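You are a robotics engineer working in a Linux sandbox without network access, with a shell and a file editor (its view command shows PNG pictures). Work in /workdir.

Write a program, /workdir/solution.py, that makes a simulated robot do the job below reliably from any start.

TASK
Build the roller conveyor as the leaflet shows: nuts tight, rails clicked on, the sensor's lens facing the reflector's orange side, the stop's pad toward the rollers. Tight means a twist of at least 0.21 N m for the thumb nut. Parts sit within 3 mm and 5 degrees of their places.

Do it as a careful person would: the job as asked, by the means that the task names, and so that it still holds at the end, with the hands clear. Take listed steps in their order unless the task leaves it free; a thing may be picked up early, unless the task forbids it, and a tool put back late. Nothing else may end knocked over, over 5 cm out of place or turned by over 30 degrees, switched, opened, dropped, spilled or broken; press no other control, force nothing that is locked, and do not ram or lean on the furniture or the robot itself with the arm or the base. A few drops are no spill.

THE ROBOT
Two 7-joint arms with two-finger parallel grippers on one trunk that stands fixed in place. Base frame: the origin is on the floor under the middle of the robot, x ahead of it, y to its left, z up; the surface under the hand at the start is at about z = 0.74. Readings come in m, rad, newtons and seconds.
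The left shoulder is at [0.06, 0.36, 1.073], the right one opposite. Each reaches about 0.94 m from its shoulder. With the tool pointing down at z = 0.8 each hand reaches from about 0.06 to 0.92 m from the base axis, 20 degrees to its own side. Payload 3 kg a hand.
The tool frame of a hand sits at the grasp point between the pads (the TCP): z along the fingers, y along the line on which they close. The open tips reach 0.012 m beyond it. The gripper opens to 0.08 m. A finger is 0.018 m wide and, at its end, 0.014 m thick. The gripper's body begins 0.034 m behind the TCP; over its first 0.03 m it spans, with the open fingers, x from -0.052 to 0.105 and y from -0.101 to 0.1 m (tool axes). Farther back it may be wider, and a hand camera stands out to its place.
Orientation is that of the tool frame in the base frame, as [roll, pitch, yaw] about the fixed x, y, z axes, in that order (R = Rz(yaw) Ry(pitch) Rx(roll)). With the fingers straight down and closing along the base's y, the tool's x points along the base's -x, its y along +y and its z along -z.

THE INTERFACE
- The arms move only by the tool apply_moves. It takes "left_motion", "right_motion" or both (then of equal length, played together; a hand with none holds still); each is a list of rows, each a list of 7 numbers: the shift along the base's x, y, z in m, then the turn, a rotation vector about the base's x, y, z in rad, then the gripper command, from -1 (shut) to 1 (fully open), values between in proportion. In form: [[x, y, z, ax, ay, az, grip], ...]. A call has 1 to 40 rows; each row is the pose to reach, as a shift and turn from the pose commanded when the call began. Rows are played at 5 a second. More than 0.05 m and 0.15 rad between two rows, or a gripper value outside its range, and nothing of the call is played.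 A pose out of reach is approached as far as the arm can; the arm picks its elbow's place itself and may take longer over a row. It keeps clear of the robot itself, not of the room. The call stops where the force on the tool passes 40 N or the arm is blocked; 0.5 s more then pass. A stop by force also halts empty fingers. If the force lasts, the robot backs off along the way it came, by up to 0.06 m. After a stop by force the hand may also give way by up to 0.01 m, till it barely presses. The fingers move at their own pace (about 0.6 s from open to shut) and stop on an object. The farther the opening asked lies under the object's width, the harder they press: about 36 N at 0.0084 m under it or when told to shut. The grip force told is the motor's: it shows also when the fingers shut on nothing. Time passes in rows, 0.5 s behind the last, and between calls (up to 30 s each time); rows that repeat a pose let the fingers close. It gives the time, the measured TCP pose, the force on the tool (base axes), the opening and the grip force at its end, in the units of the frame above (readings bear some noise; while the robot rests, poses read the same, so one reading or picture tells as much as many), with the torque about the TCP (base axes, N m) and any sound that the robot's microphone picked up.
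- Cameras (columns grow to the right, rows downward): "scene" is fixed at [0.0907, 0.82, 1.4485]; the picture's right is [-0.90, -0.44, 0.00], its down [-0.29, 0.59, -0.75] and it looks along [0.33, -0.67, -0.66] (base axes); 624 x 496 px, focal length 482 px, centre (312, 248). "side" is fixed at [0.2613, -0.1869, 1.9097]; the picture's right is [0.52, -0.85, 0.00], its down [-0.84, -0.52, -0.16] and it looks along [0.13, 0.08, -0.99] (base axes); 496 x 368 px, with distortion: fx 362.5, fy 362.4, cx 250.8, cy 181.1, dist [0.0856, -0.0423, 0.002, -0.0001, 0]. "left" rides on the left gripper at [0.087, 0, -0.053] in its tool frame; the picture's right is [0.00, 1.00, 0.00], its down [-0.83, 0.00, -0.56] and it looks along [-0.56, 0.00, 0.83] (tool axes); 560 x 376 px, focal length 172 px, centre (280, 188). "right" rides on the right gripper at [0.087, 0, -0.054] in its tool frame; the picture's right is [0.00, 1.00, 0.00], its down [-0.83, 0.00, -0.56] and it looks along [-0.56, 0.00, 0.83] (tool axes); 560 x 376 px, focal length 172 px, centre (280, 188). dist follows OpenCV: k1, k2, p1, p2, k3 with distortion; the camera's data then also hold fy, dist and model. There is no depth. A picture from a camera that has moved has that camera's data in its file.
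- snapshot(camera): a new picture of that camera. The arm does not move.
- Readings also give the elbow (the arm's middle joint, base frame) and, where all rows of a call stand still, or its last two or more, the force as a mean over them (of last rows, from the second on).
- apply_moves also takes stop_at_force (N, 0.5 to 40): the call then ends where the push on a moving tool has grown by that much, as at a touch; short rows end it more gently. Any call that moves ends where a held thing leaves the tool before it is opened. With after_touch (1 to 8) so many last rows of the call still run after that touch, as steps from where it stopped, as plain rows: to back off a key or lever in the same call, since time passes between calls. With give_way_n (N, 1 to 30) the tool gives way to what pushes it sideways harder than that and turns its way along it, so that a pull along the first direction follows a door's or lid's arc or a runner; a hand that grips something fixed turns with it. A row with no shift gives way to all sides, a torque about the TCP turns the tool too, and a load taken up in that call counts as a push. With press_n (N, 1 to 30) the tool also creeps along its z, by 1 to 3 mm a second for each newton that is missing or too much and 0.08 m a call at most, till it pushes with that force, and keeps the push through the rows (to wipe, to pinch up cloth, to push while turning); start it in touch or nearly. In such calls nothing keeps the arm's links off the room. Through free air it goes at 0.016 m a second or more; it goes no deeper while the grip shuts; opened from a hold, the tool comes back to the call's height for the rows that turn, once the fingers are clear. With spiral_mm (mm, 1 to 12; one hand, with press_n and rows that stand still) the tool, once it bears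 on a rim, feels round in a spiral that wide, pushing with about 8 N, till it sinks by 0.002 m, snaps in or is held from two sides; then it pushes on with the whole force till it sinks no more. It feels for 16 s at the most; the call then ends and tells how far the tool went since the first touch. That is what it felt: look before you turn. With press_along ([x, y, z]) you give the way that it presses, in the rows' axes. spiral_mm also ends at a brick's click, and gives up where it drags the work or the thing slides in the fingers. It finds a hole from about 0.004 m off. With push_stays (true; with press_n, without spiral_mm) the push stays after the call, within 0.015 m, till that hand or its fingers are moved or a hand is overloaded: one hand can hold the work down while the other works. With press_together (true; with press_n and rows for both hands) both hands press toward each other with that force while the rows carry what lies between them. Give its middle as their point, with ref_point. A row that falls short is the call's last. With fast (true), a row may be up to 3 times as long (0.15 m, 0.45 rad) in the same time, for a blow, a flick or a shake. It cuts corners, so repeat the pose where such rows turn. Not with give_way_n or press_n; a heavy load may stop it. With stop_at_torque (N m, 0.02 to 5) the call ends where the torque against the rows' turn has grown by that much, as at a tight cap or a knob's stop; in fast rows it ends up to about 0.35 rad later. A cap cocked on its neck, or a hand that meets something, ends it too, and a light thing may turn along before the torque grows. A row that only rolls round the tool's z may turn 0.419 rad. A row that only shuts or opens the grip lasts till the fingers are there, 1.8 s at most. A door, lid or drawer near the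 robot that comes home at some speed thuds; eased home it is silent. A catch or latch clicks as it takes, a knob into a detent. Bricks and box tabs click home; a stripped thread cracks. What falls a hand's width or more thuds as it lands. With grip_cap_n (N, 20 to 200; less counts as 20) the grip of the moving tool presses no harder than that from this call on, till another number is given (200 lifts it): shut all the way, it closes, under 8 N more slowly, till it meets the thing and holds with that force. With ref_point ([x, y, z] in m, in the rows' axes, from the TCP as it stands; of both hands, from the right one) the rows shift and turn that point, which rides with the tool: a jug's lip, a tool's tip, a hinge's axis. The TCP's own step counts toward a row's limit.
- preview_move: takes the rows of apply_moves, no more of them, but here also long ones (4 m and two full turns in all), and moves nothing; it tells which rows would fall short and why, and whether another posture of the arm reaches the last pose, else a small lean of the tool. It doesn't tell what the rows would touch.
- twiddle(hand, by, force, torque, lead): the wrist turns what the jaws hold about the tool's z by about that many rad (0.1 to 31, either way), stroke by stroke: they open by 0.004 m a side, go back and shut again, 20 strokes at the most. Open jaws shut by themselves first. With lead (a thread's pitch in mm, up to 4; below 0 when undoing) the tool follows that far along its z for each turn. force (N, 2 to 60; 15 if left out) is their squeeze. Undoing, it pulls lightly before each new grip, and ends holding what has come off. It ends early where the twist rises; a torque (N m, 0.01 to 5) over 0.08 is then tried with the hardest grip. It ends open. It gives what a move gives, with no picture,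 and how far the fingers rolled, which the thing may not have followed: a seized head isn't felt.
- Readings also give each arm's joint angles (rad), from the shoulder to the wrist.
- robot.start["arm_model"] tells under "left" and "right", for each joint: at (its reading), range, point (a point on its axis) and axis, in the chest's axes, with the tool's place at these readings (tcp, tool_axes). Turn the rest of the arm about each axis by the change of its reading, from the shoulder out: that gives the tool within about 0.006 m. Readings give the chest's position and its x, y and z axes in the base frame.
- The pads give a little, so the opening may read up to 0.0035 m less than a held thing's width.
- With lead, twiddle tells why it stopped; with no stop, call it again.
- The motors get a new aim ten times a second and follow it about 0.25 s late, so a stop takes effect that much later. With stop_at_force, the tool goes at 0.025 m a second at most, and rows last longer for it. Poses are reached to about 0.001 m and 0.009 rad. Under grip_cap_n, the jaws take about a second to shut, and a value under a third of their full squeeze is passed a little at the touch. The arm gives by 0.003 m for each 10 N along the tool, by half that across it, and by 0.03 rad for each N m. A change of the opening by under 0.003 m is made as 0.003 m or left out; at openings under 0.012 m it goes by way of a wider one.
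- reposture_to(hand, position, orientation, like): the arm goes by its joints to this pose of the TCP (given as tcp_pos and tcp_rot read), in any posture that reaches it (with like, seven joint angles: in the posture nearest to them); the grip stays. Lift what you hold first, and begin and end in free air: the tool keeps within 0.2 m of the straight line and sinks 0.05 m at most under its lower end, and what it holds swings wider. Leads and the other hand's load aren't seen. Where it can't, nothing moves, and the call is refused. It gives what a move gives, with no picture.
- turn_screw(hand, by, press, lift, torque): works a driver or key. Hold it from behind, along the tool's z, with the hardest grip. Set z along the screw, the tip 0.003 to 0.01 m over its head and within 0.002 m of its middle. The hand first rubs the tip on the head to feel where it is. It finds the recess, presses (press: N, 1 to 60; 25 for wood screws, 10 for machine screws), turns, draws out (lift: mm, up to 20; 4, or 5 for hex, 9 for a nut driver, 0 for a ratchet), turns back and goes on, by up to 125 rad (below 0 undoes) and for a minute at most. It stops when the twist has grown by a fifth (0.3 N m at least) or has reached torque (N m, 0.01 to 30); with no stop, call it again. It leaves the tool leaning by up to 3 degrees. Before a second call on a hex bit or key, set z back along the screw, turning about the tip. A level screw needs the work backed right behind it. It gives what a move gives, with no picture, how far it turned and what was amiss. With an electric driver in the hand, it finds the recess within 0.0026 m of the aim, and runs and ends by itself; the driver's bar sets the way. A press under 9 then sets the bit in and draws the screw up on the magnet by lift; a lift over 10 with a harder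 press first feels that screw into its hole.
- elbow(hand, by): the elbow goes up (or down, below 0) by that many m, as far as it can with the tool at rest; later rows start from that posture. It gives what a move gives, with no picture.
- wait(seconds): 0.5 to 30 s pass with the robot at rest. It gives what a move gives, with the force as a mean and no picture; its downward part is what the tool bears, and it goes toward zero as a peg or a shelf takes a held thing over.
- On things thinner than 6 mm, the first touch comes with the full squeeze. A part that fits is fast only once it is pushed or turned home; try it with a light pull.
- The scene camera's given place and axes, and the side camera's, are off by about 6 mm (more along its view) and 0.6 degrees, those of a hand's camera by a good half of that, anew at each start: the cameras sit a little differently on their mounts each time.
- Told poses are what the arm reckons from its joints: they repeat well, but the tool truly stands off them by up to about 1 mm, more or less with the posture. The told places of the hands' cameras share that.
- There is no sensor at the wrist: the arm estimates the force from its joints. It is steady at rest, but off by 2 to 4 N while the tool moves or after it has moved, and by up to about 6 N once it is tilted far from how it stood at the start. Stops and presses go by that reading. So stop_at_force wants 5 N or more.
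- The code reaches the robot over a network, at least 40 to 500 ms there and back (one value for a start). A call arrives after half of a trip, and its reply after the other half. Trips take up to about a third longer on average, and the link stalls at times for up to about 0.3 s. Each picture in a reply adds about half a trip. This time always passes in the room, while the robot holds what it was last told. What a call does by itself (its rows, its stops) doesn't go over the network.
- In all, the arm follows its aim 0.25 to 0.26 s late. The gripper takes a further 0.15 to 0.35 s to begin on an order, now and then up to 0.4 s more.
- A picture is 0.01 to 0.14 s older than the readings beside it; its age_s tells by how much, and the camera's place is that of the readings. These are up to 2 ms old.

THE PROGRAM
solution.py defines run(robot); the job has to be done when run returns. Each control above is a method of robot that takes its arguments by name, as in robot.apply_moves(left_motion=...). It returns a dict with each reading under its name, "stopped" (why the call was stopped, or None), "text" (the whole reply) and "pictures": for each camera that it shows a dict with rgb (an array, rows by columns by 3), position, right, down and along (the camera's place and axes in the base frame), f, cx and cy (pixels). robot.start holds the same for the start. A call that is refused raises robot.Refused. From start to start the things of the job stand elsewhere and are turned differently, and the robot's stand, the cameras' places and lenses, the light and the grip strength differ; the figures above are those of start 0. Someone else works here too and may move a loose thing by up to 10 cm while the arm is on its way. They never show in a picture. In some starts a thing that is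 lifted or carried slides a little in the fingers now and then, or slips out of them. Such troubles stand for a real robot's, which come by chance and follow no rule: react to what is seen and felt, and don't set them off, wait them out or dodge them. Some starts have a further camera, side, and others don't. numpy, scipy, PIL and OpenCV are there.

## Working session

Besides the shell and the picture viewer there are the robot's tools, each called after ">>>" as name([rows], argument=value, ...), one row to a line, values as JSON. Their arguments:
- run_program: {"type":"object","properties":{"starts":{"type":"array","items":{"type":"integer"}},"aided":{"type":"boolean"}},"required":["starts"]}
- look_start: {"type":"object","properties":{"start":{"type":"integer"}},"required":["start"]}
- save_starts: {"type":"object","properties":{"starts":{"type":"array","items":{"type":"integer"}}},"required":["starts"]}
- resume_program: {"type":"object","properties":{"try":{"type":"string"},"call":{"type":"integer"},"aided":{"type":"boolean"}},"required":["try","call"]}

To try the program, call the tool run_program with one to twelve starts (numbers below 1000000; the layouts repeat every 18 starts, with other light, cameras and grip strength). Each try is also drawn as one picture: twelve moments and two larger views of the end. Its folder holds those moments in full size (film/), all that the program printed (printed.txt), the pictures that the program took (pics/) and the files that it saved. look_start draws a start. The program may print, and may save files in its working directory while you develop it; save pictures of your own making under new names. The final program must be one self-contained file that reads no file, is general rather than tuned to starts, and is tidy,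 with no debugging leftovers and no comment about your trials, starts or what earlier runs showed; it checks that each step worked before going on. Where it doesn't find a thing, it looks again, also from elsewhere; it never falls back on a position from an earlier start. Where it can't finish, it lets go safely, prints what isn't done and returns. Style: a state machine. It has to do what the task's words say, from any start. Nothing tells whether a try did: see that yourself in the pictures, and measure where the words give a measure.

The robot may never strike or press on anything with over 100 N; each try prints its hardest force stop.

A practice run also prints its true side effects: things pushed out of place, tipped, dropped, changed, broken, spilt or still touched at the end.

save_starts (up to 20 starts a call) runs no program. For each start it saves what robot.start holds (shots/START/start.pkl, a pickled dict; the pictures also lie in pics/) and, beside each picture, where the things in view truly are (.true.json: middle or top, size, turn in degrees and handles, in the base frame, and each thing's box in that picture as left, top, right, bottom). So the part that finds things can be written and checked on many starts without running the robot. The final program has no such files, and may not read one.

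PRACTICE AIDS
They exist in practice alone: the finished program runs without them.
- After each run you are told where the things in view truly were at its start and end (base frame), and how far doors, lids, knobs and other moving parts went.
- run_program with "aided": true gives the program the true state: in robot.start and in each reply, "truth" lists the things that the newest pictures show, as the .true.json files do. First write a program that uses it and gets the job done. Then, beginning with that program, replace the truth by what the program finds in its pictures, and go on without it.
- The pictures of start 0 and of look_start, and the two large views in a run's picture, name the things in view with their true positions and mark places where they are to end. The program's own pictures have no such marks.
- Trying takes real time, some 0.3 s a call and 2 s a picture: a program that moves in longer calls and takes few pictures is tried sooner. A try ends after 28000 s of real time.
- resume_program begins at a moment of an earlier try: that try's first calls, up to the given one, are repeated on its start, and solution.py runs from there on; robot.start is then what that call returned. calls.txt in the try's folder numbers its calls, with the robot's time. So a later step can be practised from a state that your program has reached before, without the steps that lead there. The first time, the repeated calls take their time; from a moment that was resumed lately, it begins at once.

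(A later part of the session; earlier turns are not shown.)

```bash
cd /workdir; cat src/80_plan.py
```

```text
# ---------------------------------------------------------------- choosing how to take a part and where to put it

HOVER = 40.0
STROKE, STROKE_OPENING = 47 * DEG, 35
DETOUR = 3.5
ALOFT = 140.0
# How far the jaws may be off square on a part in a tight spot: about the tool's x and z, in degrees.
SKEWS = ({kind: [(0, yaw) for yaw in (-55, -40, -20, 20, 40, 55)] for kind in ROLLERS}
         | {kind: [(0, yaw) for yaw in (-62, -45, -23, 23, 45, 62, 90)] + [*itertools.product((-22, 22), (-40, 0, 40))]
            for kind in (*POSTS, "nut")} | {"rail": [(-20, 0), (20, 0), (0, -30), (0, 30)], "frame": []})

Fastening = collections.namedtuple("Fastening", "cost arm tool job")
Nudge = collections.namedtuple("Nudge", "cost arm part pick way on_top opening", defaults=[0])


class Grasp(collections.namedtuple("Grasp", "tool width cost rough", defaults=[False])):
    """The tool's pose on a part. A rough grasp holds it in no exact pose, just to get it out of a tight spot."""

    def fills(self, width):
        """Whether fingers that have closed to this width hold the part."""
        return (8 if self.rough else self.width - 3.5) < width < self.width + 2.5


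class Move(collections.namedtuple("Move", "cost arm part grasp spin opening goal release job")):
    """One arm takes a part, turned by spin, with the grasp of that number to a goal; job is None for a move aside."""

    @property
    def hold(self):
        return grasps_of(self.part.kind)[self.grasp]

    @property
    def pick(self):
        return self.part.pose @ self.spin @ self.hold.tool

    @property
    def snug(self):
        """Whether the part has to go into or onto something that fits it closely."""
        return self.job is not None or in_holder(self.goal)

    @property
    def aloft(self):
        """Whether the part is held out for the other hand."""
        return self.goal[2, 3] == ALOFT


def in_holder(pose):
    return (*pose[:2, 3],) in HOLDER_SOCKETS


def grasps_at(anchor, yaw, width, pitches, stand_offs, cost=0.0, frame=np.eye(4)):
    """Grasps from above that close across the anchor; stand_offs: the cost of each distance of the TCP from it."""
    return [Grasp(frame @ tool_pose(anchor, yaw + flip, pitch * DEG) @ shift(z=-stand_off), width, cost + extra)
            for flip in (0, np.pi) for pitch in {*pitches, *np.negative(pitches)}
            for stand_off, extra in stand_offs.items()]


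def skewed(kind, grasps, skews):
    """Rough grasps that stand off square to the given ones, as wide as what then lies between the fingers."""
    corners = HULLS[kind].corners().reshape(-1, 3)
    points = np.mgrid[tuple(map(slice, corners.min(0) + 0.5, corners.max(0), (2, 2, 2)))].reshape(3, -1).T
    points, found = points[HULLS[kind].hold(points)], []
    for grasp, (roll, yaw) in itertools.product(grasps, skews):
        tool = grasp.tool @ turn(yaw * DEG * EZ) @ turn(roll * DEG * EX)
        x, y, z = apply(inv(tool), points).T
        width = 2 + 2 * abs(y[(abs(x) < 11) & (z < TIP + 2)]).max(initial=0)
        found += [Grasp(tool, width, grasp.cost + 2 + np.hypot(roll, yaw) * DEG, True)] * bool(10 < width < 76)
    return found


@functools.cache
def grasps_of(kind):
    if kind == "frame":
        stand_offs, flange_up = {-12: 0, -2: 0.4, 7: 1.4}, shift(z=FLANGE / 2) @ QUARTER_TURNS[1]
        sets = [grasps_at((x, 0, 44), 0, 4, (0, 10, 20), stand_offs, abs(x) / 25) for x in (-35, 0, 35)]
        sets += [grasps_at((x, 0, 49), 0, FLANGE, (0, 10, 20), stand_offs, 1.5, flange_up) for x in (-45, 45)]
    elif kind == "rail":
        sets = [grasps_at((x, 0, 0), 0, width, (0, 10, 20), {5.5: 0, 8: 0.5, 12: 1.2, 16: 2.5}, abs(x) / 35, side_up)
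                for side_up, width in zip(QUARTER_TURNS, (12, 19, 12, 19)) for x in range(-90, 91, 30)]
    elif kind == "nut":
        sets = [grasps_at((0, 0, 3), 0, 27, (0, 8, 16, 26), {5: 0, 9: 0.6, 12.5: 2}),
                grasps_at((0, 0, 3), 0, 27, range(36, 121, 12), {4: 0, 8: 0.6}),
                grasps_at((0, 0, -2), 0, 27, (128, 134, 140, 152, 166, 180), {4: 0, 8.5: 0.6})]
    elif kind in ROLLERS:
        sets = [grasps_at((x, 0, 0), 0, 20, (0, 14, 28, 40), {5: 0, 7: 0.4, 10: 1.1, 12.5: 2.5}, abs(x) / 25)
                for x in (-27, -14, 0, 14, 27)]
        sets.append(grasps_at((0, 0, 0), np.pi / 2, 76, (0,), {17.6: 2.5}))
    else:
        head = boxes_of(SOLIDS[kind][:1] + SOLIDS[kind][2:]).corners().reshape(-1, 3)
        middle, size = (head.min(0) + head.max(0)) / 2, np.ptp(head, axis=0)
        pitches = range(0, 151, 15)
        sets = [grasps_at(middle * (0, 1, 1), 0, size[1], pitches, {2: 0, 9: 0.3, 13: 0.8, 19: 2}),
                grasps_at(middle * (0, 1, 1) + 8 * EZ, 0, size[1], (45, 60, 75, 90), {2: 0.5, 7: 0.8}),
                grasps_at(middle, np.pi / 2, size[0], pitches, {2: 0, 9: 0.3, 17: 1, 23: 2}, 0.7)]
    pad, handle = Block(2, 2, (0, 7 if kind in POSTS else 9.5)).boxes, HULLS[kind][:1 if kind in POSTS else None]
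    grasps = [grasp for grasp in sum(sets, []) if handle.clearance(pad.moved(grasp.tool)) < 0]
    stem = [grasp for z in (18, 35) for yaw in (0, np.pi / 2) if kind in POSTS
            for grasp in grasps_at((0, 0, z), yaw, 12, range(60, 151, 15), {3: 0, 8: 0.5})]
    grasps += skewed(kind, stem, [(0, 0)]) + skewed(kind, grasps + stem, SKEWS[kind])
    return [grasp for grasp in grasps if HAND.moved(grasp.tool).clearance(HULLS[kind]) > 4]


@functools.cache
def spins_of(kind):
    """Turns that leave a part looking the same."""
    if kind in ROLLERS:
        return [turn(angle * DEG * EX) for angle in (0, -10, 10, -20, 20, -30, 30, -42, 42)]
    return [turn(angle * DEG * EZ) for angle in range(0, 180, 15)] if kind == "nut" else [np.eye(4)]


def resting_attitudes(part):
    """The ways in which a part may be put on the table; a post that has fallen is not stood on its stem again."""
    if part.tumbled and part.kind == "nut":
        tilt = tilt_of(part.pose) / DEG
        return [turn(angle * DEG * EY) for angle in (0, 18, 53, 90, 106, 180) if tilt - 80 < angle < 1.45 * tilt]
    if part.tumbled and part.kind in (*POSTS, "rail"):
        return TUMBLES.get(part.kind, POST_ATTITUDES[2:])
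    return [np.eye(4)]


def backed_off(tool, by):
    """The tool drawn away from a grasp: as straight up as its pads allow."""
    return shift(*by * unit(EZ - tool[2, 1] * tool[:3, 1])) @ tool


def leaning(tool):
    """The cost of how far the tool leans."""
    lean = math.degrees(math.acos(max(-1, min(1, -tool[2, 2]))))
    return (lean / 28) ** 2 if lean < 62 else np.inf


def room_for(arm, tool, width, obstacles, margins):
    """The cost of the arm's strain and of how near the hand comes to things, and the best opening among the margins."""
    poses, best = (tool, backed_off(tool, 20)), (np.inf, None)
    strain = max(arm.strain(tool), arm.strain(backed_off(tool, HOVER)))
    body = Boxes.join(map(arm.boxes, poses)).clearance(obstacles, 12) if np.isfinite(strain) else 0
    for margin, extra in margins.items() if body > 3 else ():
        opening, cost = int(min(FULL_OPENING, max(12, width + margin))), strain + extra + (12 - body) ** 2 / 35
        if cost < best[0] and (gap := Boxes.join(map(fingers(opening).moved, poses)).clearance(obstacles, 4)) > 0.5:
            best = min(best, (cost + (4 - gap) ** 2 / 5, opening))
    return best


def near(boxes, place, reach=330):
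    return boxes[(abs(boxes.middles - place) < boxes.spans + reach).all(1)]


def lifts_freely(part, obstacles):
    """Whether the part can rise without taking anything along; it may slide up a wall, but not up a post."""
    tops = obstacles.middles[:, 2] + obstacles.spans[:, 2]
    beside, tall = obstacles[tops > part.body.lowest()], obstacles[tops > WALL_HEIGHT + 2]
    least = min(0, part.boxes.clearance(beside)) - 0.7
    rising = [part.boxes.moved(shift(z=z)) for z in range(8, 90, 10)]
    return Boxes.join(rising).clearance(beside, 3) > least and Boxes.join(rising[2:]).clearance(tall, 3) > 1.5


def ways_out(part, obstacles):
    """Level shifts by which the part slides away from what stands round it, each with its worth."""
    walls = obstacles[obstacles.middles[:, 2] + obstacles.spans[:, 2] > part.boxes.lowest() + 4]
    least, present = min(0, part.boxes.clearance(walls)) - 2, part.body.clearance(walls, 30)
    for angle in np.arange(0, 360, 15) * DEG:
        ways = [(length * np.array([np.cos(angle), np.sin(angle), 0])).round() for length in range(12, 200, 12)]
        free = itertools.takewhile(lambda way: part.boxes.moved(shift(*way)).clearance(walls) > least, ways)
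        gains = [(part.body.moved(shift(*way)).clearance(walls, 30) - present, way) for way in free]
        if found := [(gain - norm(way) / 20, way) for gain, way in gains if gain > 6]:
            yield max(found, key=lambda pair: pair[0])


def suits_hand_over(move, giver):
    """At a hand-over each hand comes from its own side, and they stand back to back, the cameras out of the way."""
    if giver is None:
        tool = move.hold.tool
        return not move.aloft or (move.goal @ tool)[1, 2] * move.arm.side < -0.7 and inv(tool)[0, 3] < -25
    beside = inv(giver.pose) @ move.pick
    return move.arm is not giver and move.pick[1, 2] * move.arm.side < 0 and beside[0, 0] < -0.99 and beside[0, 3] < -70


class Planner:
    def __init__(self, world, arms):
        self.world, self.arms = world, arms
        self.busy = None
        self.mishaps, self.vacated = collections.Counter(), collections.defaultdict(list)

    def effort(self, arm, tool):
        """A small cost for the time that it takes to get there."""
        return 0.5 * (arm is not self.busy) + 0.05 * abs(arm.twist(tool) - arm.twist(arm.aim))

    @functools.lru_cache(maxsize=4)
    def picks(self, part, obstacles, rough):
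        """The ways to take the part, easiest first: (cost, arm, grasp, spin, a function that tells the room for it)."""
        def room(arm, tool, width):
            return functools.cache(lambda: room_for(arm, tool, width, here, {14: 0, 9: 0.4, 5: 1.3}))

        here, picks = near(obstacles, part.middle), []
        arms = [arm for arm in self.arms if norm((arm.shoulder - part.middle)[:2]) < 930 and lifts_freely(part, here)]
        for arm, (number, grasp) in itertools.product(arms, enumerate(grasps_of(part.kind))):
            cost = grasp.cost + self.mishaps[part.kind, number] + self.mishaps[part, arm, number]
            for spin in spins_of(part.kind)[::3 if grasp.rough else 1] if rough or not grasp.rough else ():
                tool = part.pose @ spin @ grasp.tool
                picks.append((cost + leaning(tool), arm, number, spin, room(arm, tool, grasp.width)))
        return sorted(picks, key=lambda pick: pick[0])

    def moves(self, part, goal, obstacles, job=None, slack=0.0, rough=False):
        """The best ways to take the part to the goal in one go, cheapest first."""
        there, grasps = near(obstacles, place_of(goal)), grasps_of(part.kind)
        flips = (0, np.pi) if part.kind in LYING else (0,)
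        goals = [goal @ turn(flip * EZ) @ spin for flip in flips for spin in spins_of(part.kind)]

        @functools.cache
        def placings(arm, number):
            found = []
            for cost, k in sorted((leaning(pose @ grasps[number].tool), k) for k, pose in enumerate(goals)):
                if cost < min([total + 0.2 for total, _, _ in found], default=np.inf):
                    tight, release = room_for(arm, goals[k] @ grasps[number].tool, grasps[number].width, there,
                                              {12: 0, 8: 0.05, 4: 0.1})
                    found += [(cost + tight, goals[k], release)] * bool(release)
            if not found:
                hopeless.add((arm, number))
            return found

        moves, hopeless, bound = [], set(), 20.0
        for cost, arm, number, spin, room in self.picks(part, obstacles, rough):
            if cost > bound:
                break
            tight, opening = (np.inf, None) if (arm, number) in hopeless else room()
            for more, pose, release in placings(arm, number) if cost + tight < bound else ():
                pick, put = part.pose @ spin @ grasps[number].tool, pose @ grasps[number].tool
                more += tight + self.effort(arm, pick) + 0.05 * abs(arm.twist(pick) - arm.twist(put))
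                moves.append(Move(cost + more, arm, part, number, spin, opening, pose, release, job))
                bound = min(bound, cost + more + slack)
        return sorted(moves, key=lambda move: move.cost)

    def first_in_reach(self, moves):
        for move in moves[:4] + moves[4::max(1, len(moves) // 12)]:
            poses = [backed_off(tool, by) for tool in (move.pick, move.goal @ move.hold.tool) for by in (80, 0, 80)]
            if move.arm is not self.busy or move.arm.reaches(poses):
                return move
            for number, grasp in enumerate(grasps_of(move.part.kind)):
                self.mishaps[move.part, move.arm, number] += 2 * np.allclose(grasp.tool[:, :3], move.hold.tool[:, :3])
        return None

    def obstacles_at(self, job):
        """What will stand on the bench when the job's turn comes, loose parts left aside."""
        earlier = self.world.jobs[:self.world.jobs.index(job)]
        return Boxes.join([self.world.obstacles(*self.world.loose)]
                          + [Part(other.kind, other.seat).boxes for other in earlier if other.part is None])

    def later_cost(self, part):
        """What it will cost to fit the part from where it lies, once its turn has come."""
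        job = next((job for job in self.world.jobs if job.kind == part.kind and job.part is None), None)
        if job is None:
            return 0.0
        obstacles = self.obstacles_at(job)
        if moves := self.moves(part, raised(job.seat, job.drop), obstacles):
            return moves[0].cost
        if not part.tumbled:
            return 20.0
        tilt = tilt_of(part.pose)
        righted = nudged(part.pose, np.r_[0, 0, 0, min(tilt, 72 * DEG) * unit(np.cross(part.pose[:3, 2], EZ))])
        righted = raised(righted, TABLE - Part(part.kind, righted).boxes.lowest())
        goals = self.holder_poses(part) if part.kind in POSTS else [righted] * (part.kind == "nut")
        return 12 * tilt + min([16] + [move.cost for goal in goals for move in self.moves(part, goal, obstacles)])

    def holder_poses(self, post):
        """Poses for the post in the holder's first free socket."""
        others = Boxes.join(part.boxes for part in self.world.parts if part.kind != post.kind)
        free = (place for place in HOLDER_SOCKETS if Block(30, 30, (0, 90)).boxes.moved(shift(*place)).clearance(others) > 0)
        return [flat(*place, SHELF, k * np.pi / 2) for place in itertools.islice(free, 1) for k in range(4)]

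    def table_poses(self, part):
        """Poses for the part on free places of the table, the handiest first."""
        table = Overhead([], TABLE_TOP, TABLE, 5.0)
        things = Boxes.join([self.world.known(part), self.world.clutter, CONVEYOR.grown(25)])
        room = 5 * ndimage.distance_transform_edt(np.pad(table.outside(things, 300), 1))[1:-1, 1:-1]
        spots = table.grid[::3, ::3].reshape(-1, 3) * (1, 1, 0)
        costs = norm(spots - part.middle) + norm(spots) + 4 * abs(spots[:, 0] - np.clip(spots[:, 0], -140, 120))
        reach = np.min([norm((spots - arm.shoulder)[:, :2]) for arm in self.arms], 0)
        costs += 6 * abs(reach - np.clip(reach, 380, 560 if part.tumbled else 700))
        tall = part.kind not in LYING
        shunned = self.vacated[part.kind] + [place_of(job.seat) for job in self.world.jobs if tall]
        shunned += [other.middle for other in self.world.loose if other is not part and (tall or other.kind not in LYING)]
        costs += 10 * sum(np.maximum(150 - norm((spots - place)[:, :2]), 0) for place in shunned)
        found = []
        for attitude, yaw in itertools.product(resting_attitudes(part), range(4 if tall or part.tumbled else 2)):
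            attitude = turn(yaw * np.pi / 2 * EZ) @ attitude
            corners = HULLS[part.kind].moved(attitude).corners().reshape(-1, 3)
            middle = np.r_[(corners.min(0) + corners.max(0))[:2] / 2, corners[:, 2].min() - TABLE]
            least = ndimage.minimum_filter(room, np.int32(np.ptp(corners[:, :2], axis=0) / 5) + 1)[::3, ::3].ravel()
            totals = np.where(least > 24, costs + 8 * np.maximum((90 if part.tumbled else 45) - least, 0), np.inf)
            for _ in range(2 if part.tumbled else 3):
                best = totals.argmin()
                if np.isfinite(totals[best]):
                    found.append((-totals[best], shift(*spots[best] - middle) @ attitude))
                totals[norm(spots - spots[best]) < 120] = np.inf
        return strongest(found, 32)

    def offering_poses(self):
        """Poses in the air between the arms, in which one hand holds a long part and the other can take it crosswise."""
        x, y, _ = np.mean([arm.shoulder for arm in self.arms], 0)
        return [flat(x + 410, y, ALOFT, yaw) @ turn(np.pi / 4 * EX) @ roll for yaw in (0, np.pi) for roll in QUARTER_TURNS]

    def aside(self, part, obstacles, giver=None):
        """The move to a free place from where the part can be fitted later, or None; giver: an arm that holds it."""
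        options, poses = [], self.table_poses(part)
        if part.tumbled and part.kind in POSTS:
            poses = self.holder_poses(part) + poses
        elif part.tumbled and part.kind in ("rail", "frame") and not giver:
            poses = self.offering_poses() + poses
        for rank, pose in enumerate(poses):
            moves = self.moves(part, pose, obstacles, slack=6 if giver or pose[2, 3] == ALOFT else 0.5,
                               rough=self.world.daring > 0 and not in_holder(pose))
            if moves := [move for move in moves if suits_hand_over(move, giver)]:
                later = self.later_cost(Part(part.kind, pose)) + 0.1 * rank
                options += [(-move.cost - later, move) for move in moves[:3]]
            if any(rank + 4 + 2 * worth >= 0 for worth, _ in options):
                break
        return self.first_in_reach(strongest(options, len(options)))

    def refuge(self, move):
        """The move with its goal changed to a free place, or else to where the part lay."""
        obstacles = self.world.obstacles()
        for pose in self.table_poses(move.part):
            tool = pose @ move.spin @ move.hold.tool
            tight, release = room_for(move.arm, tool, move.hold.width, obstacles, {12: 0})
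            if tight + leaning(tool) < 6:
                return move._replace(goal=pose @ move.spin, release=release, job=None)
        return move._replace(goal=move.part.pose @ move.spin, release=move.opening, job=None)

    def nudge(self, part):
        """How shut fingertips can push a lying part into the open, or else draw it there by its top; or None."""
        others, everything = (near(self.world.obstacles(*but), part.middle) for but in ([part], []))
        top, best = np.r_[part.middle[:2], part.boxes.tops(part.middle[None] + 100 * EZ)], None
        for worth, way in ways_out(part, others) if part.tumbled or part.kind not in POSTS else ():
            ahead = unit(way)
            rear = part.middle + (part.boxes.entries(part.middle - 200 * ahead, ahead[None]).min() - 200) * ahead
            touches = [(rear - gap * ahead - 2 * EZ, False) for gap in (14, 26)]
            touches += [(top + off * ahead, True) for off in (0, 6)]
            for arm, (tip, on_top), yaw, pitch in itertools.product(self.arms, touches, range(0, 360, 45), (0, -20, 20)):
                tool = tool_pose(tip + abs(pitch) / 7 * EZ, yaw * DEG, pitch * DEG) @ shift(z=-TIP)
                cost = 4 * on_top + leaning(tool) - worth / 5 + self.effort(arm, tool) + self.mishaps[tuple(np.sign(way))]
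                for share in (0, 1, 0.67, 0.33):
                    if cost < (best.cost if best else np.inf):
                        moved = shift(*share * way) @ tool
                        cost += room_for(arm, moved, 0, others if share or on_top else everything, {0: 0})[0] / 3
                if cost < (best.cost if best else np.inf):
                    best = Nudge(cost, arm, part, tool, way, on_top)
        return best

    def take_over(self, part, giver, job):
        """The move by which the other arm takes a part from the giver and fits it, or else sets it aside; or None."""
        obstacles = self.world.obstacles()
        due = job.kind == part.kind and job.part is None and not any(self.in_the_way(job))
        moves = self.moves(part, job.seat, obstacles, job, slack=6) if due else []
        return next((move for move in moves if suits_hand_over(move, giver)), None) or self.aside(part, obstacles, giver)

    def fitting(self, job, parts, obstacles_for):
        """The move that fits the handiest of the parts; or None."""
        goal = raised(job.seat, job.drop)
        moves = [move for part in parts for move in self.moves(part, goal, obstacles_for(part), job, slack=1.0)]
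        return self.first_in_reach(sorted(moves, key=lambda move: move.cost))

    def fastening(self, job, obstacles):
        """The handiest pose of a hand in the middle of its strokes on a nut, or with its tips on a rail; or None."""
        if job.kind == "nut":
            height, yaws, sweep = 13.5, (0, 180), np.linspace(-STROKE, STROKE, 9)
        else:
            height, yaws, sweep = HULLS["rail"].highest() + TIP, (0, 90, 180, 270), (0,)
        options = []
        for arm, yaw, pitch in itertools.product(self.arms, yaws, (0, -4, 4, -8, 8)):
            tool = tool_pose(place_of(job.seat) + height * EZ, yaw * DEG, pitch * DEG)
            poses = [swivelled(tool, angle) for angle in sweep]
            if Boxes.join(map(arm.boxes, poses)).clearance(obstacles) > 4:
                cost = max(map(arm.strain, poses)) + abs(pitch) / 3 + self.effort(arm, tool)
                options += [Fastening(cost + self.mishaps[job, arm], arm, tool, job)] * bool(np.isfinite(cost))
        return min(options, key=lambda option: option.cost, default=None)

    def unblocked(self, plan, places, spared=(), fitted=()):
        """What plan(ignored parts) gives, unless loose or these fitted parts hinder: then the move of one of them."""
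        best = plan(())
        if best and best.cost < DETOUR or len(spared) > 3:
            return best
        distances = {part: min(norm((part.boxes.middles - place)[:, :2]).min() for place in places)
                     for part in [*self.world.loose, *fitted] if part not in spared}
        neighbours = sorted((part for part in distances if distances[part] < 170),
                            key=lambda part: (part.kind not in POSTS, distances[part]))
        groups = [[part] for part in neighbours] + [neighbours[:count + 1] for count in range(1, len(neighbours))]
        if not neighbours or not (free := plan(neighbours)) or best and free.cost + DETOUR > best.cost:
            return best
        for group in groups:
            free = plan(group)
            if free and (not best or free.cost + DETOUR * len(group) < best.cost):
                if (move := self.cleared(group[-1], spared)) or len(group) > 1:
                    return move or best
        return best

    def cleared(self, part, spared=()):
        """The move that sets the part aside, or first one that is in its way; or None."""
        fitted = [job.part for job in self.world.jobs if job.part and job.kind in (*ROLLERS, "rail")]
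        buried = part.middle[2] < 30 and part.boxes.clearance(CHANNEL) < 0 and all(it.kind != "rail" for it in fitted)
        return self.unblocked(lambda ignored: self.aside(part, self.world.obstacles(part, *ignored)),
                              [part.middle], (*spared, part), fitted if buried else ())

    def in_the_way(self, job):
        """The loose parts that lie where the job's part goes, or that it would shut in."""
        space = CONVEYOR if job.kind == "frame" else Boxes.join([CHANNEL, Part(job.kind, job.seat).boxes])
        for part in self.world.loose:
            gap = part.boxes.clearance(space, 120)
            if gap < 4 or job.kind == "frame" and gap < 120 and not part.tumbled and self.later_cost(part) > 9:
                yield part

    def steps_with(self, job, parts):
        """Steps that fit one of the parts, an easy one first; then those that set one aside. Some may be None."""
        suited = [part for part in parts if part.kind == job.kind]
        best = self.fitting(job, suited, self.world.obstacles)
        yield best if best and best.cost < DETOUR + 1 else None
        for part in [best.part] if best else suited:
            yield self.unblocked(
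                lambda ignored: self.fitting(job, [part], lambda own: self.world.obstacles(own, *ignored)),
                [part.middle, place_of(job.seat)], (part,))
        yield from map(self.cleared, parts)
        yield from (self.nudge(part) for part in parts if part.convincing and self.world.daring)

    def next_step(self, job):
        """The move or the fastening that brings the job forward."""
        world = self.world
        parts = sorted((part for part in world.loose if part.kind == job.kind), key=lambda part: norm(part.middle))
        if job.part:
            step = self.unblocked(lambda ignored: self.fastening(job, world.obstacles(*ignored)), [place_of(job.seat)])
        else:
            choices = itertools.chain(([part] for part in self.in_the_way(job)), [parts])
            step = next((step for choice in choices for step in self.steps_with(job, choice) if step), None)
        if step is None:
            world.grow_bolder(parts)
            raise StepFailed(f"no way found for the {job.name}")
        return step
```

```bash
cd /workdir; cat src/90_machine.py
```

```text
# ---------------------------------------------------------------- the state machine

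# Where the left hand's camera looks from (place, yaw, pitch); the right one's are mirrored.
PLATE_LOOKS = (((-20, 30, 227), 0, 20), ((-20, 50, 207), -90, 30), ((30, 40, 177), -160, 0),
               ((-20, 150, 157), -90, -20), ((-80, -30, 172), 45, 0), ((-130, 40, 157), 0, -20))
TABLE_LOOKS = tuple(((x, y, 237), 0, pitch) for x, pitch, ys in ((50, 20, (120, 295, 470)), (-160, 30, (470, 295, 120)))
                    for y in ys)
CLOSE_LOOKS = ((-50, -75, 175), (-115, 0, 175), (-50, 75, 175))
DRIFT_LEEWAY = (0.7, 0.7, 0.5, 0.1, 0.1, 0.15)
TOUCH, RAIL_PUSH, NUT_TWIST = 11, 32, 0.32
NUT_STROKES, NUT_PINCH = 24, 22.5
MOST_FAILURES = 9


class Builder:
    """Each state is a method that does one step, checks it and returns the next state."""

    def __init__(self, robot):
        readings, self.sounds = dict(robot.start), set()
        self.arms = [Arm(robot, readings, self.sounds, hand) for hand in HANDS]
        self.world = World()
        self.planner = Planner(self.world, self.arms)
        self.ready, self.false_starts, self.inspections = False, 0, 0
        self.views = []
        self.job = self.step = self.held = self.target = self.sought = None

    def run(self):
        state = self.find_plate
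        while state:
            try:
                state = state()
            except StepFailed as failure:
                print(f"{state.__name__}: {failure}")
                state = self.recover if state != self.retire else None
        undone = [job.name for job in self.world.jobs if not job.done]
        print("Not done: " + ", ".join(undone) if undone else "The conveyor is built.")

    # ------------------------------------------------------------ helpers

    def use(self, arm):
        """Gives the bench to this arm; the other one goes to its rest."""
        for other in self.arms:
            if other is not arm and norm(gap_between(other.aim, other.resting_pose)) > 30:
                other.travel(other.resting_pose, self.world.obstacles())
        self.planner.busy = arm
        return arm

    def tour(self, arm, looks):
        for eye, yaw, pitch in looks:
            yield self.use(arm).look_from(np.multiply(eye, (1, arm.side, 1)), yaw * arm.side, pitch,
                                          self.world.obstacles())

    def look_around(self, place):
        """Close views of a place on the bench, by the arm that gets there more easily."""
        place = place * (1, 1, 0)
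        arm = self.use(min(self.arms, key=lambda arm: abs(norm((arm.shoulder - place) * (1, 1.5, 0)) - 400)
                           - 150 * (arm is self.planner.busy)))
        return [arm.look_from(place + offset, 0, 5, self.world.obstacles()) for offset in CLOSE_LOOKS]

    def resolve_doubts(self):
        """Looks for each part that is in doubt where it should be, and round about."""
        world, reviewed = self.world, []
        while world.doubts and len(reviewed) < 12:
            part = world.doubts.pop(0)
            if not any(old.kind == part.kind and norm(old.middle - part.middle) < 15 for old in reviewed):
                reviewed.append(part)
                world.review(part, self.look_around(part.middle))
        world.doubts = []

    def may_go_on(self):
        return all(job.failures < MOST_FAILURES for job in self.world.jobs)

    def load(self):
        return [HULLS[self.step.part.kind].moved(self.held)]

    def holds_part(self):
        return self.step.hold.fills(self.step.arm.width)

    def withdraw(self, arm):
        arm.follow(arm.line(arm.aim, backed_off(arm.aim, HOVER), 14))

    # ------------------------------------------------------------ getting to know the bench

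    def find_plate(self):
        bench = locate_plate([arm.look() for arm in self.arms])
        if bench is None:
            for arm in self.arms:
                arm.go(tool_pose(arm.shoulder + (420 + 40 * self.false_starts, -190 * arm.side, -60)))
            raise StepFailed("the plate is not in view")
        for arm in self.arms:
            arm.bench = arm.bench @ bench
        return self.calibrate

    def calibrate(self):
        """Each arm looks over its half of the table and measures the plate's hole grid in its own reckoning."""
        self.views = []
        for arm in self.arms:
            views = list(self.tour(arm, PLATE_LOOKS + TABLE_LOOKS))
            found = calibrate(views, arm.bench)
            if found is None:
                raise StepFailed(f"the {arm.hand} camera does not make out the plate's holes")
            arm.bench, arm.mount = found
            for view in views:
                view.place(*found)
            self.views += views
        if norm(gap_between(*(arm.bench for arm in self.arms))[:3]) > 8:
            raise StepFailed("the arms do not agree on where the plate is")
        return self.take_stock

    def take_stock(self):
        world = self.world
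        world.leaflet = find_leaflet(self.views) or world.leaflet
        world.find_missing(self.views, TABLE_TOP, LOW_HEIGHTS)
        world.clutter = find_clutter(self.views, world.known().grown(12))
        self.ready = True
        world.doubts.sort(key=lambda part: part.middle[1])
        self.resolve_doubts()
        if any(map(world.missing, STOCK)):
            self.search_table()
        world.clutter = find_clutter(self.views, world.known().grown(12))
        return self.choose

    def search(self):
        self.resolve_doubts()
        return self.search_table if any(map(self.world.missing, STOCK)) else self.choose

    def search_table(self):
        """Goes over the table again, lower and from other places, until nothing is missing."""
        views, chance = [], np.random.default_rng(round(self.arms[0].readings["clock"]))
        for arm in sorted(self.arms, key=lambda arm: arm is not self.planner.busy):
            looks = [(np.add(eye, (*chance.uniform(-40, 40, 2), -40)), yaw, pitch)
                     for eye, yaw, pitch in PLATE_LOOKS[:1] + TABLE_LOOKS]
            views += self.tour(arm, looks)
            self.world.find_missing(views, TABLE_TOP, ALL_HEIGHTS)
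            self.resolve_doubts()
            if not any(map(self.world.missing, STOCK)):
                break
        else:
            self.world.mirages = []
        return self.choose

    def choose(self):
        self.job = next((job for job in self.world.jobs if not job.done), None)
        if not self.may_go_on():
            return self.retire
        if any(arm.wound_up for arm in self.arms):
            return self.unwind
        if self.world.doubts:
            return self.search
        if self.job is None:
            return self.inspect
        if not self.job.part and all(part.kind != self.job.kind for part in self.world.loose):
            self.job.failures += 2
            return self.search_table
        self.step = self.planner.next_step(self.job)
        self.job.failures += 0.2
        if self.step.arm is not self.planner.busy:
            self.use(self.step.arm)
            if isinstance(self.step, Move) and not self.planner.first_in_reach([self.step]):
                return self.choose
        if isinstance(self.step, Fastening):
            return self.screw if self.job.kind == "nut" else self.press
        return self.approach

    # ------------------------------------------------------------ moving one part

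    def approach(self):
        """Looks at the part from aside and from just above the grasp."""
        arm, part, obstacles = self.step.arm, self.step.part, self.world.obstacles()
        hover = backed_off(self.step.pick, HOVER)
        yaw = yaw_of(hover @ DOWN)
        eyes = apply(flat(*part.middle[:2], part.boxes.highest(), yaw), [(-110, -50, 125), (-110, 50, 125)])
        views = [arm.look_from(min(eyes, key=lambda eye: abs(norm(eye - arm.shoulder) - 500)), yaw / DEG, 5, obstacles)]
        arm.opening = self.step.opening
        arm.travel(hover, obstacles)
        seen = self.world.sighting(part, views + [arm.look()], 0.5)
        faint = 0.85 * PLAUSIBLE if part.kind == "steel roller" else max(PLAUSIBLE, 0.8 * part.merit)
        if seen.merit < faint and (part.kind == "frame" or not seen.convincing):
            self.sought = part
            self.world.mirages.append(part)
            raise StepFailed(f"the {part.kind} is not where it was")
        moved = norm(seen.boxes.corners() - part.boxes.corners()).max()
        part.pose, part.merit = seen.pose, seen.merit
        if moved > 7:
            return self.choose
        return self.grasp if isinstance(self.step, Move) else self.nudge

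    def grasp(self):
        move, tool = self.step, self.step.pick
        arm, part = move.arm, move.part
        self.sought = part
        self.planner.mishaps[part.kind, move.grasp] += 1
        arm.go(backed_off(tool, np.clip(part.boxes.highest() + TIP + 6 - tool[2, 3], 24, HOVER)))
        if arm.feel(tool, TOUCH) > 2.5:
            raise StepFailed(f"the fingers met something at the {part.kind}")
        arm.grip(0)
        if not self.holds_part():
            arm.grip(move.opening)
            self.world.mirages.append(part)
            raise StepFailed(f"the fingers did not close on the {part.kind}")
        self.planner.mishaps[part.kind, move.grasp] -= 1
        self.planner.vacated[part.kind] += [part.middle] * (move.job is None)
        self.world.forget(part)
        # The jaws square the part up between them; along the pads it stays where it was.
        slide = place_of(inv(arm.pose) @ tool) * (1, 0, 1)
        self.held = shift(*slide) @ inv(move.hold.tool)
        return self.carry

    def carry(self):
        arm = self.use(self.step.arm)
        arm.travel(raised(self.step.goal @ inv(self.held), 30), self.world.obstacles(), self.load())
        return self.align

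    def align(self):
        """Sees how the part sits in the fingers and how the hand stands to the plate."""
        arm, kind = self.step.arm, self.step.part.kind
        view = arm.look()
        if not self.holds_part():
            raise StepFailed(f"the {kind} has slipped")
        before = self.load()[0].corners()
        if not self.step.hold.rough:
            self.held = examine_held(kind, self.held, view)
        slid = norm(self.load()[0].corners() - before).max()
        hiding = Boxes.join([self.world.known()[1:], self.load()[0].moved(view.tool)])
        plate = fit([PLATE], np.eye(4), [view], hiding, DRIFT_LEEWAY, (1.5, 1)) if self.step.snug else np.eye(4)
        self.target = plate @ self.step.goal @ inv(self.held)
        return self.carry if slid > 8 else self.hand_over if self.step.aloft else self.set_down

    def hand_over(self):
        """The other hand takes the part crosswise, and so turns it by a quarter."""
        giver, obstacles = self.step.arm, self.world.obstacles()
        part = Part(self.step.part.kind, giver.pose @ self.held)
        move = self.planner.take_over(part, giver, self.job)
        if move is None:
            raise StepFailed(f"no way found to take over the {part.kind}")
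        taker = move.arm
        taker.opening = move.opening + 10
        taker.travel(backed_off(move.pick, 150), obstacles)
        taker.go(backed_off(move.pick, 30))
        if taker.feel(move.pick, TOUCH) < 4:
            taker.grip(0)
        if not move.hold.fills(taker.width):
            taker.grip(move.opening + 10)
            taker.go(backed_off(move.pick, 150))
            raise StepFailed(f"the other hand did not get the {part.kind}")
        self.step, self.held = move, inv(move.hold.tool)
        giver.grip(giver.width + 24)
        giver.go(backed_off(giver.aim, 150))
        return self.carry

    def set_down(self):
        """Lowers the part until it rests; if it is held up on a rim, feels round for the way in."""
        arm, kind, snug = self.step.arm, self.step.part.kind, self.step.snug
        hanging = snug and kind in ROLLERS
        slack = 2.5 if hanging else 3.7
        arm.go(raised(self.target, 20))
        for beyond in (0,) if hanging else (4, 8, 12):
            short = arm.feel(raised(self.target, -beyond), TOUCH, 3) - beyond
            if short + beyond > 1.2:
                break
        if snug and slack < short < 19 and self.holds_part():
            arm.bear_down([arm.aim] * 3, spiral_mm=4)
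        if not self.holds_part():
            raise StepFailed(f"the {kind} has slipped")
        miss = place_of(arm.pose) - place_of(self.target)
        if snug and (miss[2] > slack or norm(miss[:2]) > 6):
            raise StepFailed(f"the {kind} does not go into its place")
        if hanging and miss[2] < -2:
            arm.go(raised(arm.aim, -miss[2]))
        return self.release

    def release(self):
        move = self.step
        move.arm.grip(move.release)
        self.held, self.sought = None, Part(move.part.kind, move.goal)
        if move.job:
            move.job.fast = False
            self.sought.pose = raised(move.job.seat, move.job.drop * (move.job.kind == "nut"))
        self.withdraw(move.arm)
        return self.check

    def check(self):
        move = self.step
        seen = self.world.sighting(self.sought, [move.arm.look()], 0.4)
        if seen.convincing and (move.job is None or move.job.takes(seen)):
            self.world.add(seen)
        else:
            self.world.doubts.append(self.sought)
        self.sought, self.world.daring = None, 0
        return self.choose

    def nudge(self):
        """Slides a part that cannot be grasped into the open; where it has got to is seen afterwards."""
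        _, arm, part, tool, way, on_top, _ = self.step
        self.planner.mishaps[tuple(np.sign(way))] += 1
        self.sought = part
        touched = arm.feel(raised(tool, -8 * on_top), TOUCH, 3) > 1
        if touched != on_top:
            raise StepFailed(f"the fingertips did not come down as planned at the {part.kind}")
        if on_top:
            arm.bear_down(arm.line(arm.aim, shift(*way) @ arm.aim, 6))
        else:
            arm.feel(shift(*way) @ tool, TOUCH)
        part.pose = shift(*(place_of(arm.pose) - place_of(tool))[:2]) @ part.pose
        return self.back_away

    # ------------------------------------------------------------ making parts fast

    def stroke(self, count):
        """Turns the nut on with light pinches that slip once it is down."""
        arm, tool = self.step.arm, self.step.tool
        sweep = [swivelled(tool, angle) for angle in np.linspace(STROKE, -STROKE, 5)]
        poses = sweep + sweep[-1:] + sweep[::-1] + sweep[:1]
        openings = [NUT_PINCH] * 6 + [STROKE_OPENING] * 6
        for _ in range(0, count, 3):
            if arm.play(poses * 3, openings * 3, fast=True):
                arm.grip(STROKE_OPENING)
                break

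    def screw(self):
        arm, tool, job = self.step.arm, self.step.tool, self.step.job
        arm.opening = STROKE_OPENING
        arm.travel(raised(swivelled(tool, STROKE), HOVER), self.world.obstacles())
        self.sought = job.part
        if arm.feel(swivelled(tool, STROKE), TOUCH) > 2.5:
            raise StepFailed("the fingers met something at the nut")
        self.stroke(round(NUT_STROKES * np.clip((job.part.pose[2, 3] - NUT_TIGHT + 1) / job.drop, 0, 1)))
        tight = 0
        for _ in range(10):
            arm.go(swivelled(tool, 20 * DEG))
            reply = arm.call("twiddle", hand=arm.hand, by=0.7, lead=1, force=60, torque=NUT_TWIST)
            arm.told_aim = arm.told_pose
            tight = tight + 1 if "torque asked" in str(reply["stopped"]) else 0
            if tight == 2:
                job.fast, job.part.pose, self.sought = True, job.seat, None
                self.withdraw(arm)
                return self.choose
            if not tight:
                arm.go(swivelled(tool, STROKE))
                self.stroke(3)
        raise StepFailed(f"the {job.name} does not come tight")

    def press(self):
        arm, tool, job = self.step.arm, self.step.tool, self.step.job
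        arm.opening = 0
        arm.travel(raised(tool, 25), self.world.obstacles())
        arm.go(raised(tool, 4))
        arm.feel(raised(tool, -18), RAIL_PUSH, 1.2)
        self.withdraw(arm)
        job.fast = any("snap" in sound or "click" in sound for sound in self.sounds)
        self.sounds.clear()
        if not job.fast:
            self.sought = job.part
            raise StepFailed(f"the {job.name} did not click")
        return self.choose

    # ------------------------------------------------------------ the end, and mishaps

    def inspect(self):
        """Looks over the rails, which lock the rest in, and the posts; one that is out of place is fitted again."""
        self.inspections += 1
        views = [view for y in (-110, 110) for view in self.look_around(np.array([0, y, 0]))]
        for job in self.world.jobs:
            if job.kind in ("rail", *POSTS) and self.inspections < 3:
                seen = self.world.sighting(job.part, views, 0.4)
                if seen.merit < PLAUSIBLE or not job.takes(seen):
                    self.world.doubts.append(job.part)
        self.resolve_doubts()
        return self.retire if all(job.done for job in self.world.jobs) else self.choose

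    def recover(self):
        if not self.ready:
            self.false_starts += 1
            for arm in self.arms:
                arm.bench = shift(z=SURFACE - TABLE)
            return self.find_plate if self.false_starts < 4 else None
        (self.job or self.world.jobs[-1]).failures += 1
        if self.held is not None and self.holds_part():
            from_ground = self.step.part.pose[2, 3] < ALOFT
            return self.put_back if from_ground and (self.step.job or self.step.aloft) else self.put_down
        if self.held is not None:
            self.sought, self.held = Part(self.step.part.kind, self.step.arm.pose @ self.held), None
        return self.back_away if self.sought and self.may_go_on() else self.choose

    def unwind(self):
        arm = max(self.arms, key=lambda arm: (arm.wound_up, arm is self.planner.busy))
        self.use(arm).unwind(self.world.obstacles())
        if arm.wound_up:
            raise StepFailed(f"the {arm.hand} arm does not unwind")
        return self.choose

    def put_back(self):
        """Takes a part that cannot be fitted back to the table."""
        move = self.step
        self.planner.mishaps[move.part.kind, move.grasp] += 1
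        self.step = self.planner.refuge(move)
        self.world.doubts += [Part(move.job.kind, move.job.seat)] if move.job else []
        return self.carry

    def put_down(self):
        """Lowers the held part onto whatever is under it."""
        arm, held, self.held = self.step.arm, self.held, None
        self.sought = Part(self.step.part.kind, arm.aim @ held)
        arm.feel(raised(arm.aim, TABLE - self.sought.boxes.lowest()), TOUCH)
        self.sought.pose = arm.pose @ held
        return self.back_away

    def back_away(self):
        arm = self.planner.busy
        if arm.opening < arm.width - 1:
            arm.grip(min(arm.width + 8, FULL_OPENING))
        arm.feel(backed_off(arm.aim, 25), 2 * TOUCH)
        self.world.doubts.append(self.sought)
        self.sought = None
        return self.search

    def retire(self):
        self.use(None)


def run(robot):
    Builder(robot).run()
```

```bash
cd /workdir; cat src/70_arm.py
```

```text
# ---------------------------------------------------------------- the arms

WRIST_BACK, WRIST_END, WRIST_ASIDE = 207.0, 290.0, 88.0
SPAN_LIMITS, SPAN_EASY = (220.0, 713.0), (250.0, 690.0)
TWIST_LIMIT, TWIST_EASY = 2.7, 2.3
SHOULDER_TURN, ELBOW_SWING = 1.9, 140.0
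TRAVEL_GAP = 15.0
WRIST = Block(58, 58, 58).boxes
HEADROOM = Block(*zip(*TABLE_TOP), (0, 74)).boxes
COLUMN = Block(85, 95, (-340, 80)).boxes


class Arm:
    """One arm with its hand and camera. All poses are those of the tool, in the bench frame."""

    def __init__(self, robot, readings, sounds, hand):
        self.robot, self.readings, self.sounds, self.hand = robot, readings, sounds, hand
        self.side = 1 if hand == "left" else -1
        self.bench, self.mount = shift(z=SURFACE - TABLE), np.eye(4)
        self.told_shoulder = 1000 * np.add(readings["chest position"], readings["arm_model"][hand]["point"][0])
        self.told_aim, self.opening = self.told_pose, FULL_OPENING

    @property
    def told_pose(self):
        pose = shift(*np.multiply(self.readings[self.hand + "_tcp_pos"], 1000))
        pose[:3, :3] = Rotation.from_euler("xyz", self.readings[self.hand + "_tcp_rot"]).as_matrix()
        return pose

    @property
    def pose(self):
        return inv(self.bench) @ self.told_pose

    @property
    def aim(self):
        return inv(self.bench) @ self.told_aim

    @property
    def shoulder(self):
        return (self.told_shoulder - self.bench[:3, 3]) @ self.bench[:3, :3]

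    @property
    def width(self):
        return 1000 * self.readings[self.hand + "_grip_width"]

    @property
    def resting_pose(self):
        return tool_pose(self.shoulder + (290, 140 * self.side, -25))

    @property
    def wound_up(self):
        """Whether the shoulder has turned so far, or the elbow hangs so far aside, that a joint may reach its end."""
        elbow = 1000 * np.array(self.readings[self.hand + "_elbow"]) - self.told_shoulder
        aside = elbow @ unit(np.cross(self.wrist(self.pose) - self.shoulder, EZ))
        return abs(aside) > ELBOW_SWING or abs(self.readings[self.hand + "_joint angles"][0]) > SHOULDER_TURN

    def wrist(self, pose):
        behind = pose[:3, 3] - WRIST_BACK * pose[:3, 2]
        inward = self.shoulder - behind
        return behind + WRIST_ASIDE * unit(inward - inward @ pose[:3, 2] * pose[:3, 2])

    def span(self, pose):
        return norm(self.wrist(pose) - self.shoulder)

    def middle_yaw(self, pose):
        """The yaw at which the last joint would stand in the middle of its range."""
        out = pose[:3, 3] - WRIST_BACK * pose[:3, 2] - self.shoulder
        return np.arctan2(out[1], out[0]) - self.side * np.pi / 4

    def twist(self, pose):
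        return wrap(yaw_of(pose @ DOWN) - self.middle_yaw(pose))

    def strain(self, pose):
        """0 for a pose that the arm takes with ease, more near its limits, infinite beyond them."""
        span, twist = self.span(pose), abs(self.twist(pose))
        across = (self.shoulder[1] - pose[1, 3]) * self.side - 0.5 * (pose[0, 3] - self.shoulder[0])
        before_trunk = pose[0, 3] - WRIST_END * pose[0, 2] - self.shoulder[0]
        if not SPAN_LIMITS[0] < span < SPAN_LIMITS[1] or twist > TWIST_LIMIT or across > 400 or before_trunk < 58:
            return np.inf
        return (max(0, SPAN_EASY[0] - span, span - SPAN_EASY[1]) / 20 + max(0, twist - TWIST_EASY) * 2
                + max(0, across - 250) / 150 + max(0, 90 - before_trunk) / 15)

    def boxes(self, pose):
        return Boxes.join([HAND.moved(pose), WRIST.moved(shift(*self.wrist(pose)))])

    def within_reach(self, pose):
        for _ in range(40):
            span = self.span(pose)
            excess = span - np.clip(span, SPAN_LIMITS[0] + 5, SPAN_LIMITS[1])
            if abs(excess) < 0.5:
                break
            pose = shift(*-excess * unit((self.wrist(pose) - self.shoulder) * (1, 1, 0))) @ pose
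        return pose

    def line(self, start, goal, step=44.0, swing=0.125):
        """Poses on the straight way to the goal; the hand turns the way round that its last joint allows."""
        def coordinates(pose):
            yaw = self.middle_yaw(pose) + self.twist(pose)
            return np.r_[pose[:3, 3], turn_of(pose @ DOWN @ turn(-yaw * EZ))[:2], yaw]
        first, last = coordinates(start), coordinates(goal)
        count = int(np.ceil(max(1, norm((last - first)[:3]) / step, norm((last - first)[3:]) / swing)))
        return [shift(*at[:3]) @ turn((at[3], at[4], 0)) @ turn(at[5] * EZ) @ DOWN
                for at in np.linspace(first, last, count + 1)[1:]]

    def row(self, pose, opening):
        gap = gap_between(self.told_aim, self.bench @ pose)
        return [float(value) for value in (*gap[:3] / 1000, *gap[3:], 2 * opening / FULL_OPENING - 1)]

    def call(self, control, **arguments):
        try:
            reply = getattr(self.robot, control)(**arguments)
        except self.robot.Refused as refusal:
            raise StepFailed(f"{control} was refused: {refusal}") from refusal
        self.readings.update(reply)
        self.sounds.add(str(reply.get("heard")))
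        return reply

    def reaches(self, poses):
        """Whether the robot says that the arm can go through these poses in turn."""
        way = [pose for start, goal in zip([self.aim] + poses, poses) for pose in self.line(start, goal, 250, 1.0)]
        rows = np.array([self.row(self.within_reach(pose), self.opening) for pose in way[:40]])
        for before, after in zip(rows[:, 3:6], rows[1:, 3:6]):
            after -= 2 * np.pi * unit(after) * (norm(after - before) > np.pi)
        return "fall short" not in self.call("preview_move", **{self.hand + "_motion": rows.tolist()})["text"]

    def play(self, poses, openings=None, **options):
        """Goes through the poses; returns why the robot stopped short, or None."""
        steps = list(zip(poses, openings or itertools.repeat(self.opening)))
        while steps:
            rows = list(itertools.takewhile(lambda row: norm(row[3:6]) < 2.9, itertools.starmap(self.row, steps[:40])))
            stopped = self.call("apply_moves", **{self.hand + "_motion": rows}, **options)["stopped"]
            (pose, self.opening), steps = steps[len(rows) - 1], steps[len(rows):]
            self.told_aim = self.told_pose if stopped else self.bench @ pose
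            if stopped:
                return stopped
        return None

    def follow(self, poses):
        """Goes through poses in free air and makes sure that the tool arrives."""
        for _ in range(3):
            if stopped := self.play(poses + poses[-1:]):
                raise StepFailed(f"the {self.hand} arm was stopped: {stopped}")
            miss = gap_between(self.told_aim, self.told_pose)
            arrived = norm(miss[:3]) < 2 and norm(miss[3:]) < 0.02
            self.told_aim = nudged(self.told_aim, miss * (0.3 if arrived else 1))
            if arrived:
                return
            poses = self.line(self.aim, poses[-1], 20)
        raise StepFailed(f"the {self.hand} arm falls short")

    def go(self, goal, step=30.0):
        self.follow(self.line(self.aim, goal, step))

    def feel(self, goal, force, step=4.0):
        """Goes slowly toward the goal until something resists; returns how much of the way is left."""
        way = unit(place_of(goal) - place_of(self.aim))
        stopped = self.play(self.line(self.aim, goal, step), stop_at_force=force)
        left = (place_of(goal) - place_of(self.pose)) @ way
        if stopped:
            self.told_aim = self.bench @ shift(*-left * way) @ goal
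        return left

    def bear_down(self, poses, **options):
        """Goes through the poses while it presses down lightly."""
        self.play(poses, press_n=10, press_along=[0, 0, -1], **options)
        self.told_aim = shift(*place_of(self.told_pose) - place_of(self.told_aim)) @ self.told_aim

    def at_height(self, pose, height):
        return self.within_reach(raised(pose, height - pose[2, 3]))

    def lift_needed(self, pose, tips, obstacles):
        """How far above this pose the hand keeps clear of the obstacles."""
        lift = 0.0
        while pose[2, 3] + lift < 420:
            over = self.at_height(pose, pose[2, 3] + lift)
            lack = TRAVEL_GAP - Boxes.join([self.boxes(over), tips.moved(over)]).clearance(obstacles, TRAVEL_GAP)
            if lack <= 0:
                return lift
            lift += max(lack, 5)
        raise StepFailed("there is no free way")

    def travel(self, goal, obstacles, load=()):
        """Goes up, across and down to the goal; with a load (boxes) gently, and no higher than need be."""
        far = not load and norm((place_of(goal) - place_of(self.aim))[:2]) > 120
        obstacles = Boxes.join([obstacles, COLUMN.moved(shift(*self.shoulder))] + [HEADROOM] * bool(far))
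        tips = Boxes.join([fingers(round(max(self.opening, self.width))), *load])
        step = 24.0 if load else 44.0
        way = [self.aim] + self.line(self.aim, goal, step)
        lifts = ndimage.maximum_filter1d([self.lift_needed(pose, tips, obstacles) for pose in way], 3)
        heights = lifts + [pose[2, 3] for pose in way]
        heights = np.minimum(np.maximum.accumulate(heights), np.maximum.accumulate(heights[::-1])[::-1])
        way = list(map(self.at_height, way, heights))
        across = [pose for ends in zip(way, way[1:]) for pose in self.line(*ends, step + 2, 0.135)]
        rise = self.line(self.aim, way[0], step / 2) + way[:1] if lifts[0] else []
        fall = way[-1:] + self.line(way[-1], goal, step / 1.5) if lifts[-1] else []
        self.follow(rise + across + fall)

    def unwind(self, obstacles):
        """Goes toward its rest as far as it can, and from there by its joints into its first posture."""
        with contextlib.suppress(StepFailed):
            self.play(self.line(self.aim, self.at_height(self.aim, self.resting_pose[2, 3])))
            self.travel(self.resting_pose, obstacles)
        rest = self.bench @ self.resting_pose
        self.call("reposture_to", hand=self.hand, position=(place_of(rest) / 1000).tolist(),
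                  orientation=Rotation.from_matrix(rest[:3, :3]).as_euler("xyz").tolist(),
                  like=list(self.readings["arm_model"][self.hand]["at"]))
        self.told_aim = rest

    def grip(self, opening):
        self.play([self.aim], [opening])

    def view_of(self, picture):
        return View(picture, self.told_pose, self.width, self.bench, self.mount)

    def look(self):
        return self.view_of(self.call("snapshot", camera=self.hand)["pictures"][self.hand])

    def look_from(self, eye, yaw, pitch, obstacles):
        """Takes a picture from as near this place of the camera as reach and obstacles allow."""
        avoided = Boxes.join([obstacles, HEADROOM])
        for _ in range(30):
            pose = tool_pose(eye, yaw * DEG, pitch * DEG) @ shift(*-CAMERA_PLACE)
            excess = np.sign(self.span(pose) - np.clip(self.span(pose), *SPAN_EASY))
            hindered = Boxes.join([self.boxes(pose), fingers(FULL_OPENING).moved(pose)]).clearance(avoided, 30) < 22
            overwound = np.sign(self.twist(pose)) * (abs(self.twist(pose)) > TWIST_EASY)
            if not (excess or hindered or overwound):
                break
            eye = eye - 8 * excess * unit((eye - self.shoulder) * (1, 1, 0)) + hindered * np.array([-10, 0, 10])
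            yaw, pitch = yaw - 10 * overwound, pitch - 4 * excess * np.cos(yaw * DEG)
        self.opening = FULL_OPENING
        self.travel(pose, obstacles)
        return self.look()
```

```bash
cd /workdir; cat dev/br.sh; sh dev/br.sh 027_39 | cut -c1-170 | sed -n 1,200p | grep -n -i -E "fail|doubt|review|add|forget|not |slot" | head -70
```

```text
# brief log: br.sh run_start [from-pattern]
sed -n "/${2:-.}/,\$p" /workdir/runs/${1%_*}_start${1#*_}/log.txt | grep -E "^==|PRINT|found|missing \{'|STOP|spiral|search_table|preview|Error" | grep -v "force on the tool changed" | sed -E 's/ +/ /g; s/\[ /[/g; s/ F \[[^]]*\]//; s/; the commanded.*heard/ heard/; s/; the commanded.*//; s/([0-9]{2})\.[0-9]?/\1/g; s/^== (#[0-9]+) t[0-9]+ [^|]*\|/\1/' | cut -c1-135
1:PRINT calibrate: the arms do not agree on where the plate is
39:PRINT set_down: the steel roller does not go into its place
42:PRINT set_down: the steel roller does not go into its place
43:PRINT choose: no way found for the steel roller in slot 1
46:PRINT approach: the steel roller is not where it was
61:PRINT set_down: the stop does not go into its place
```

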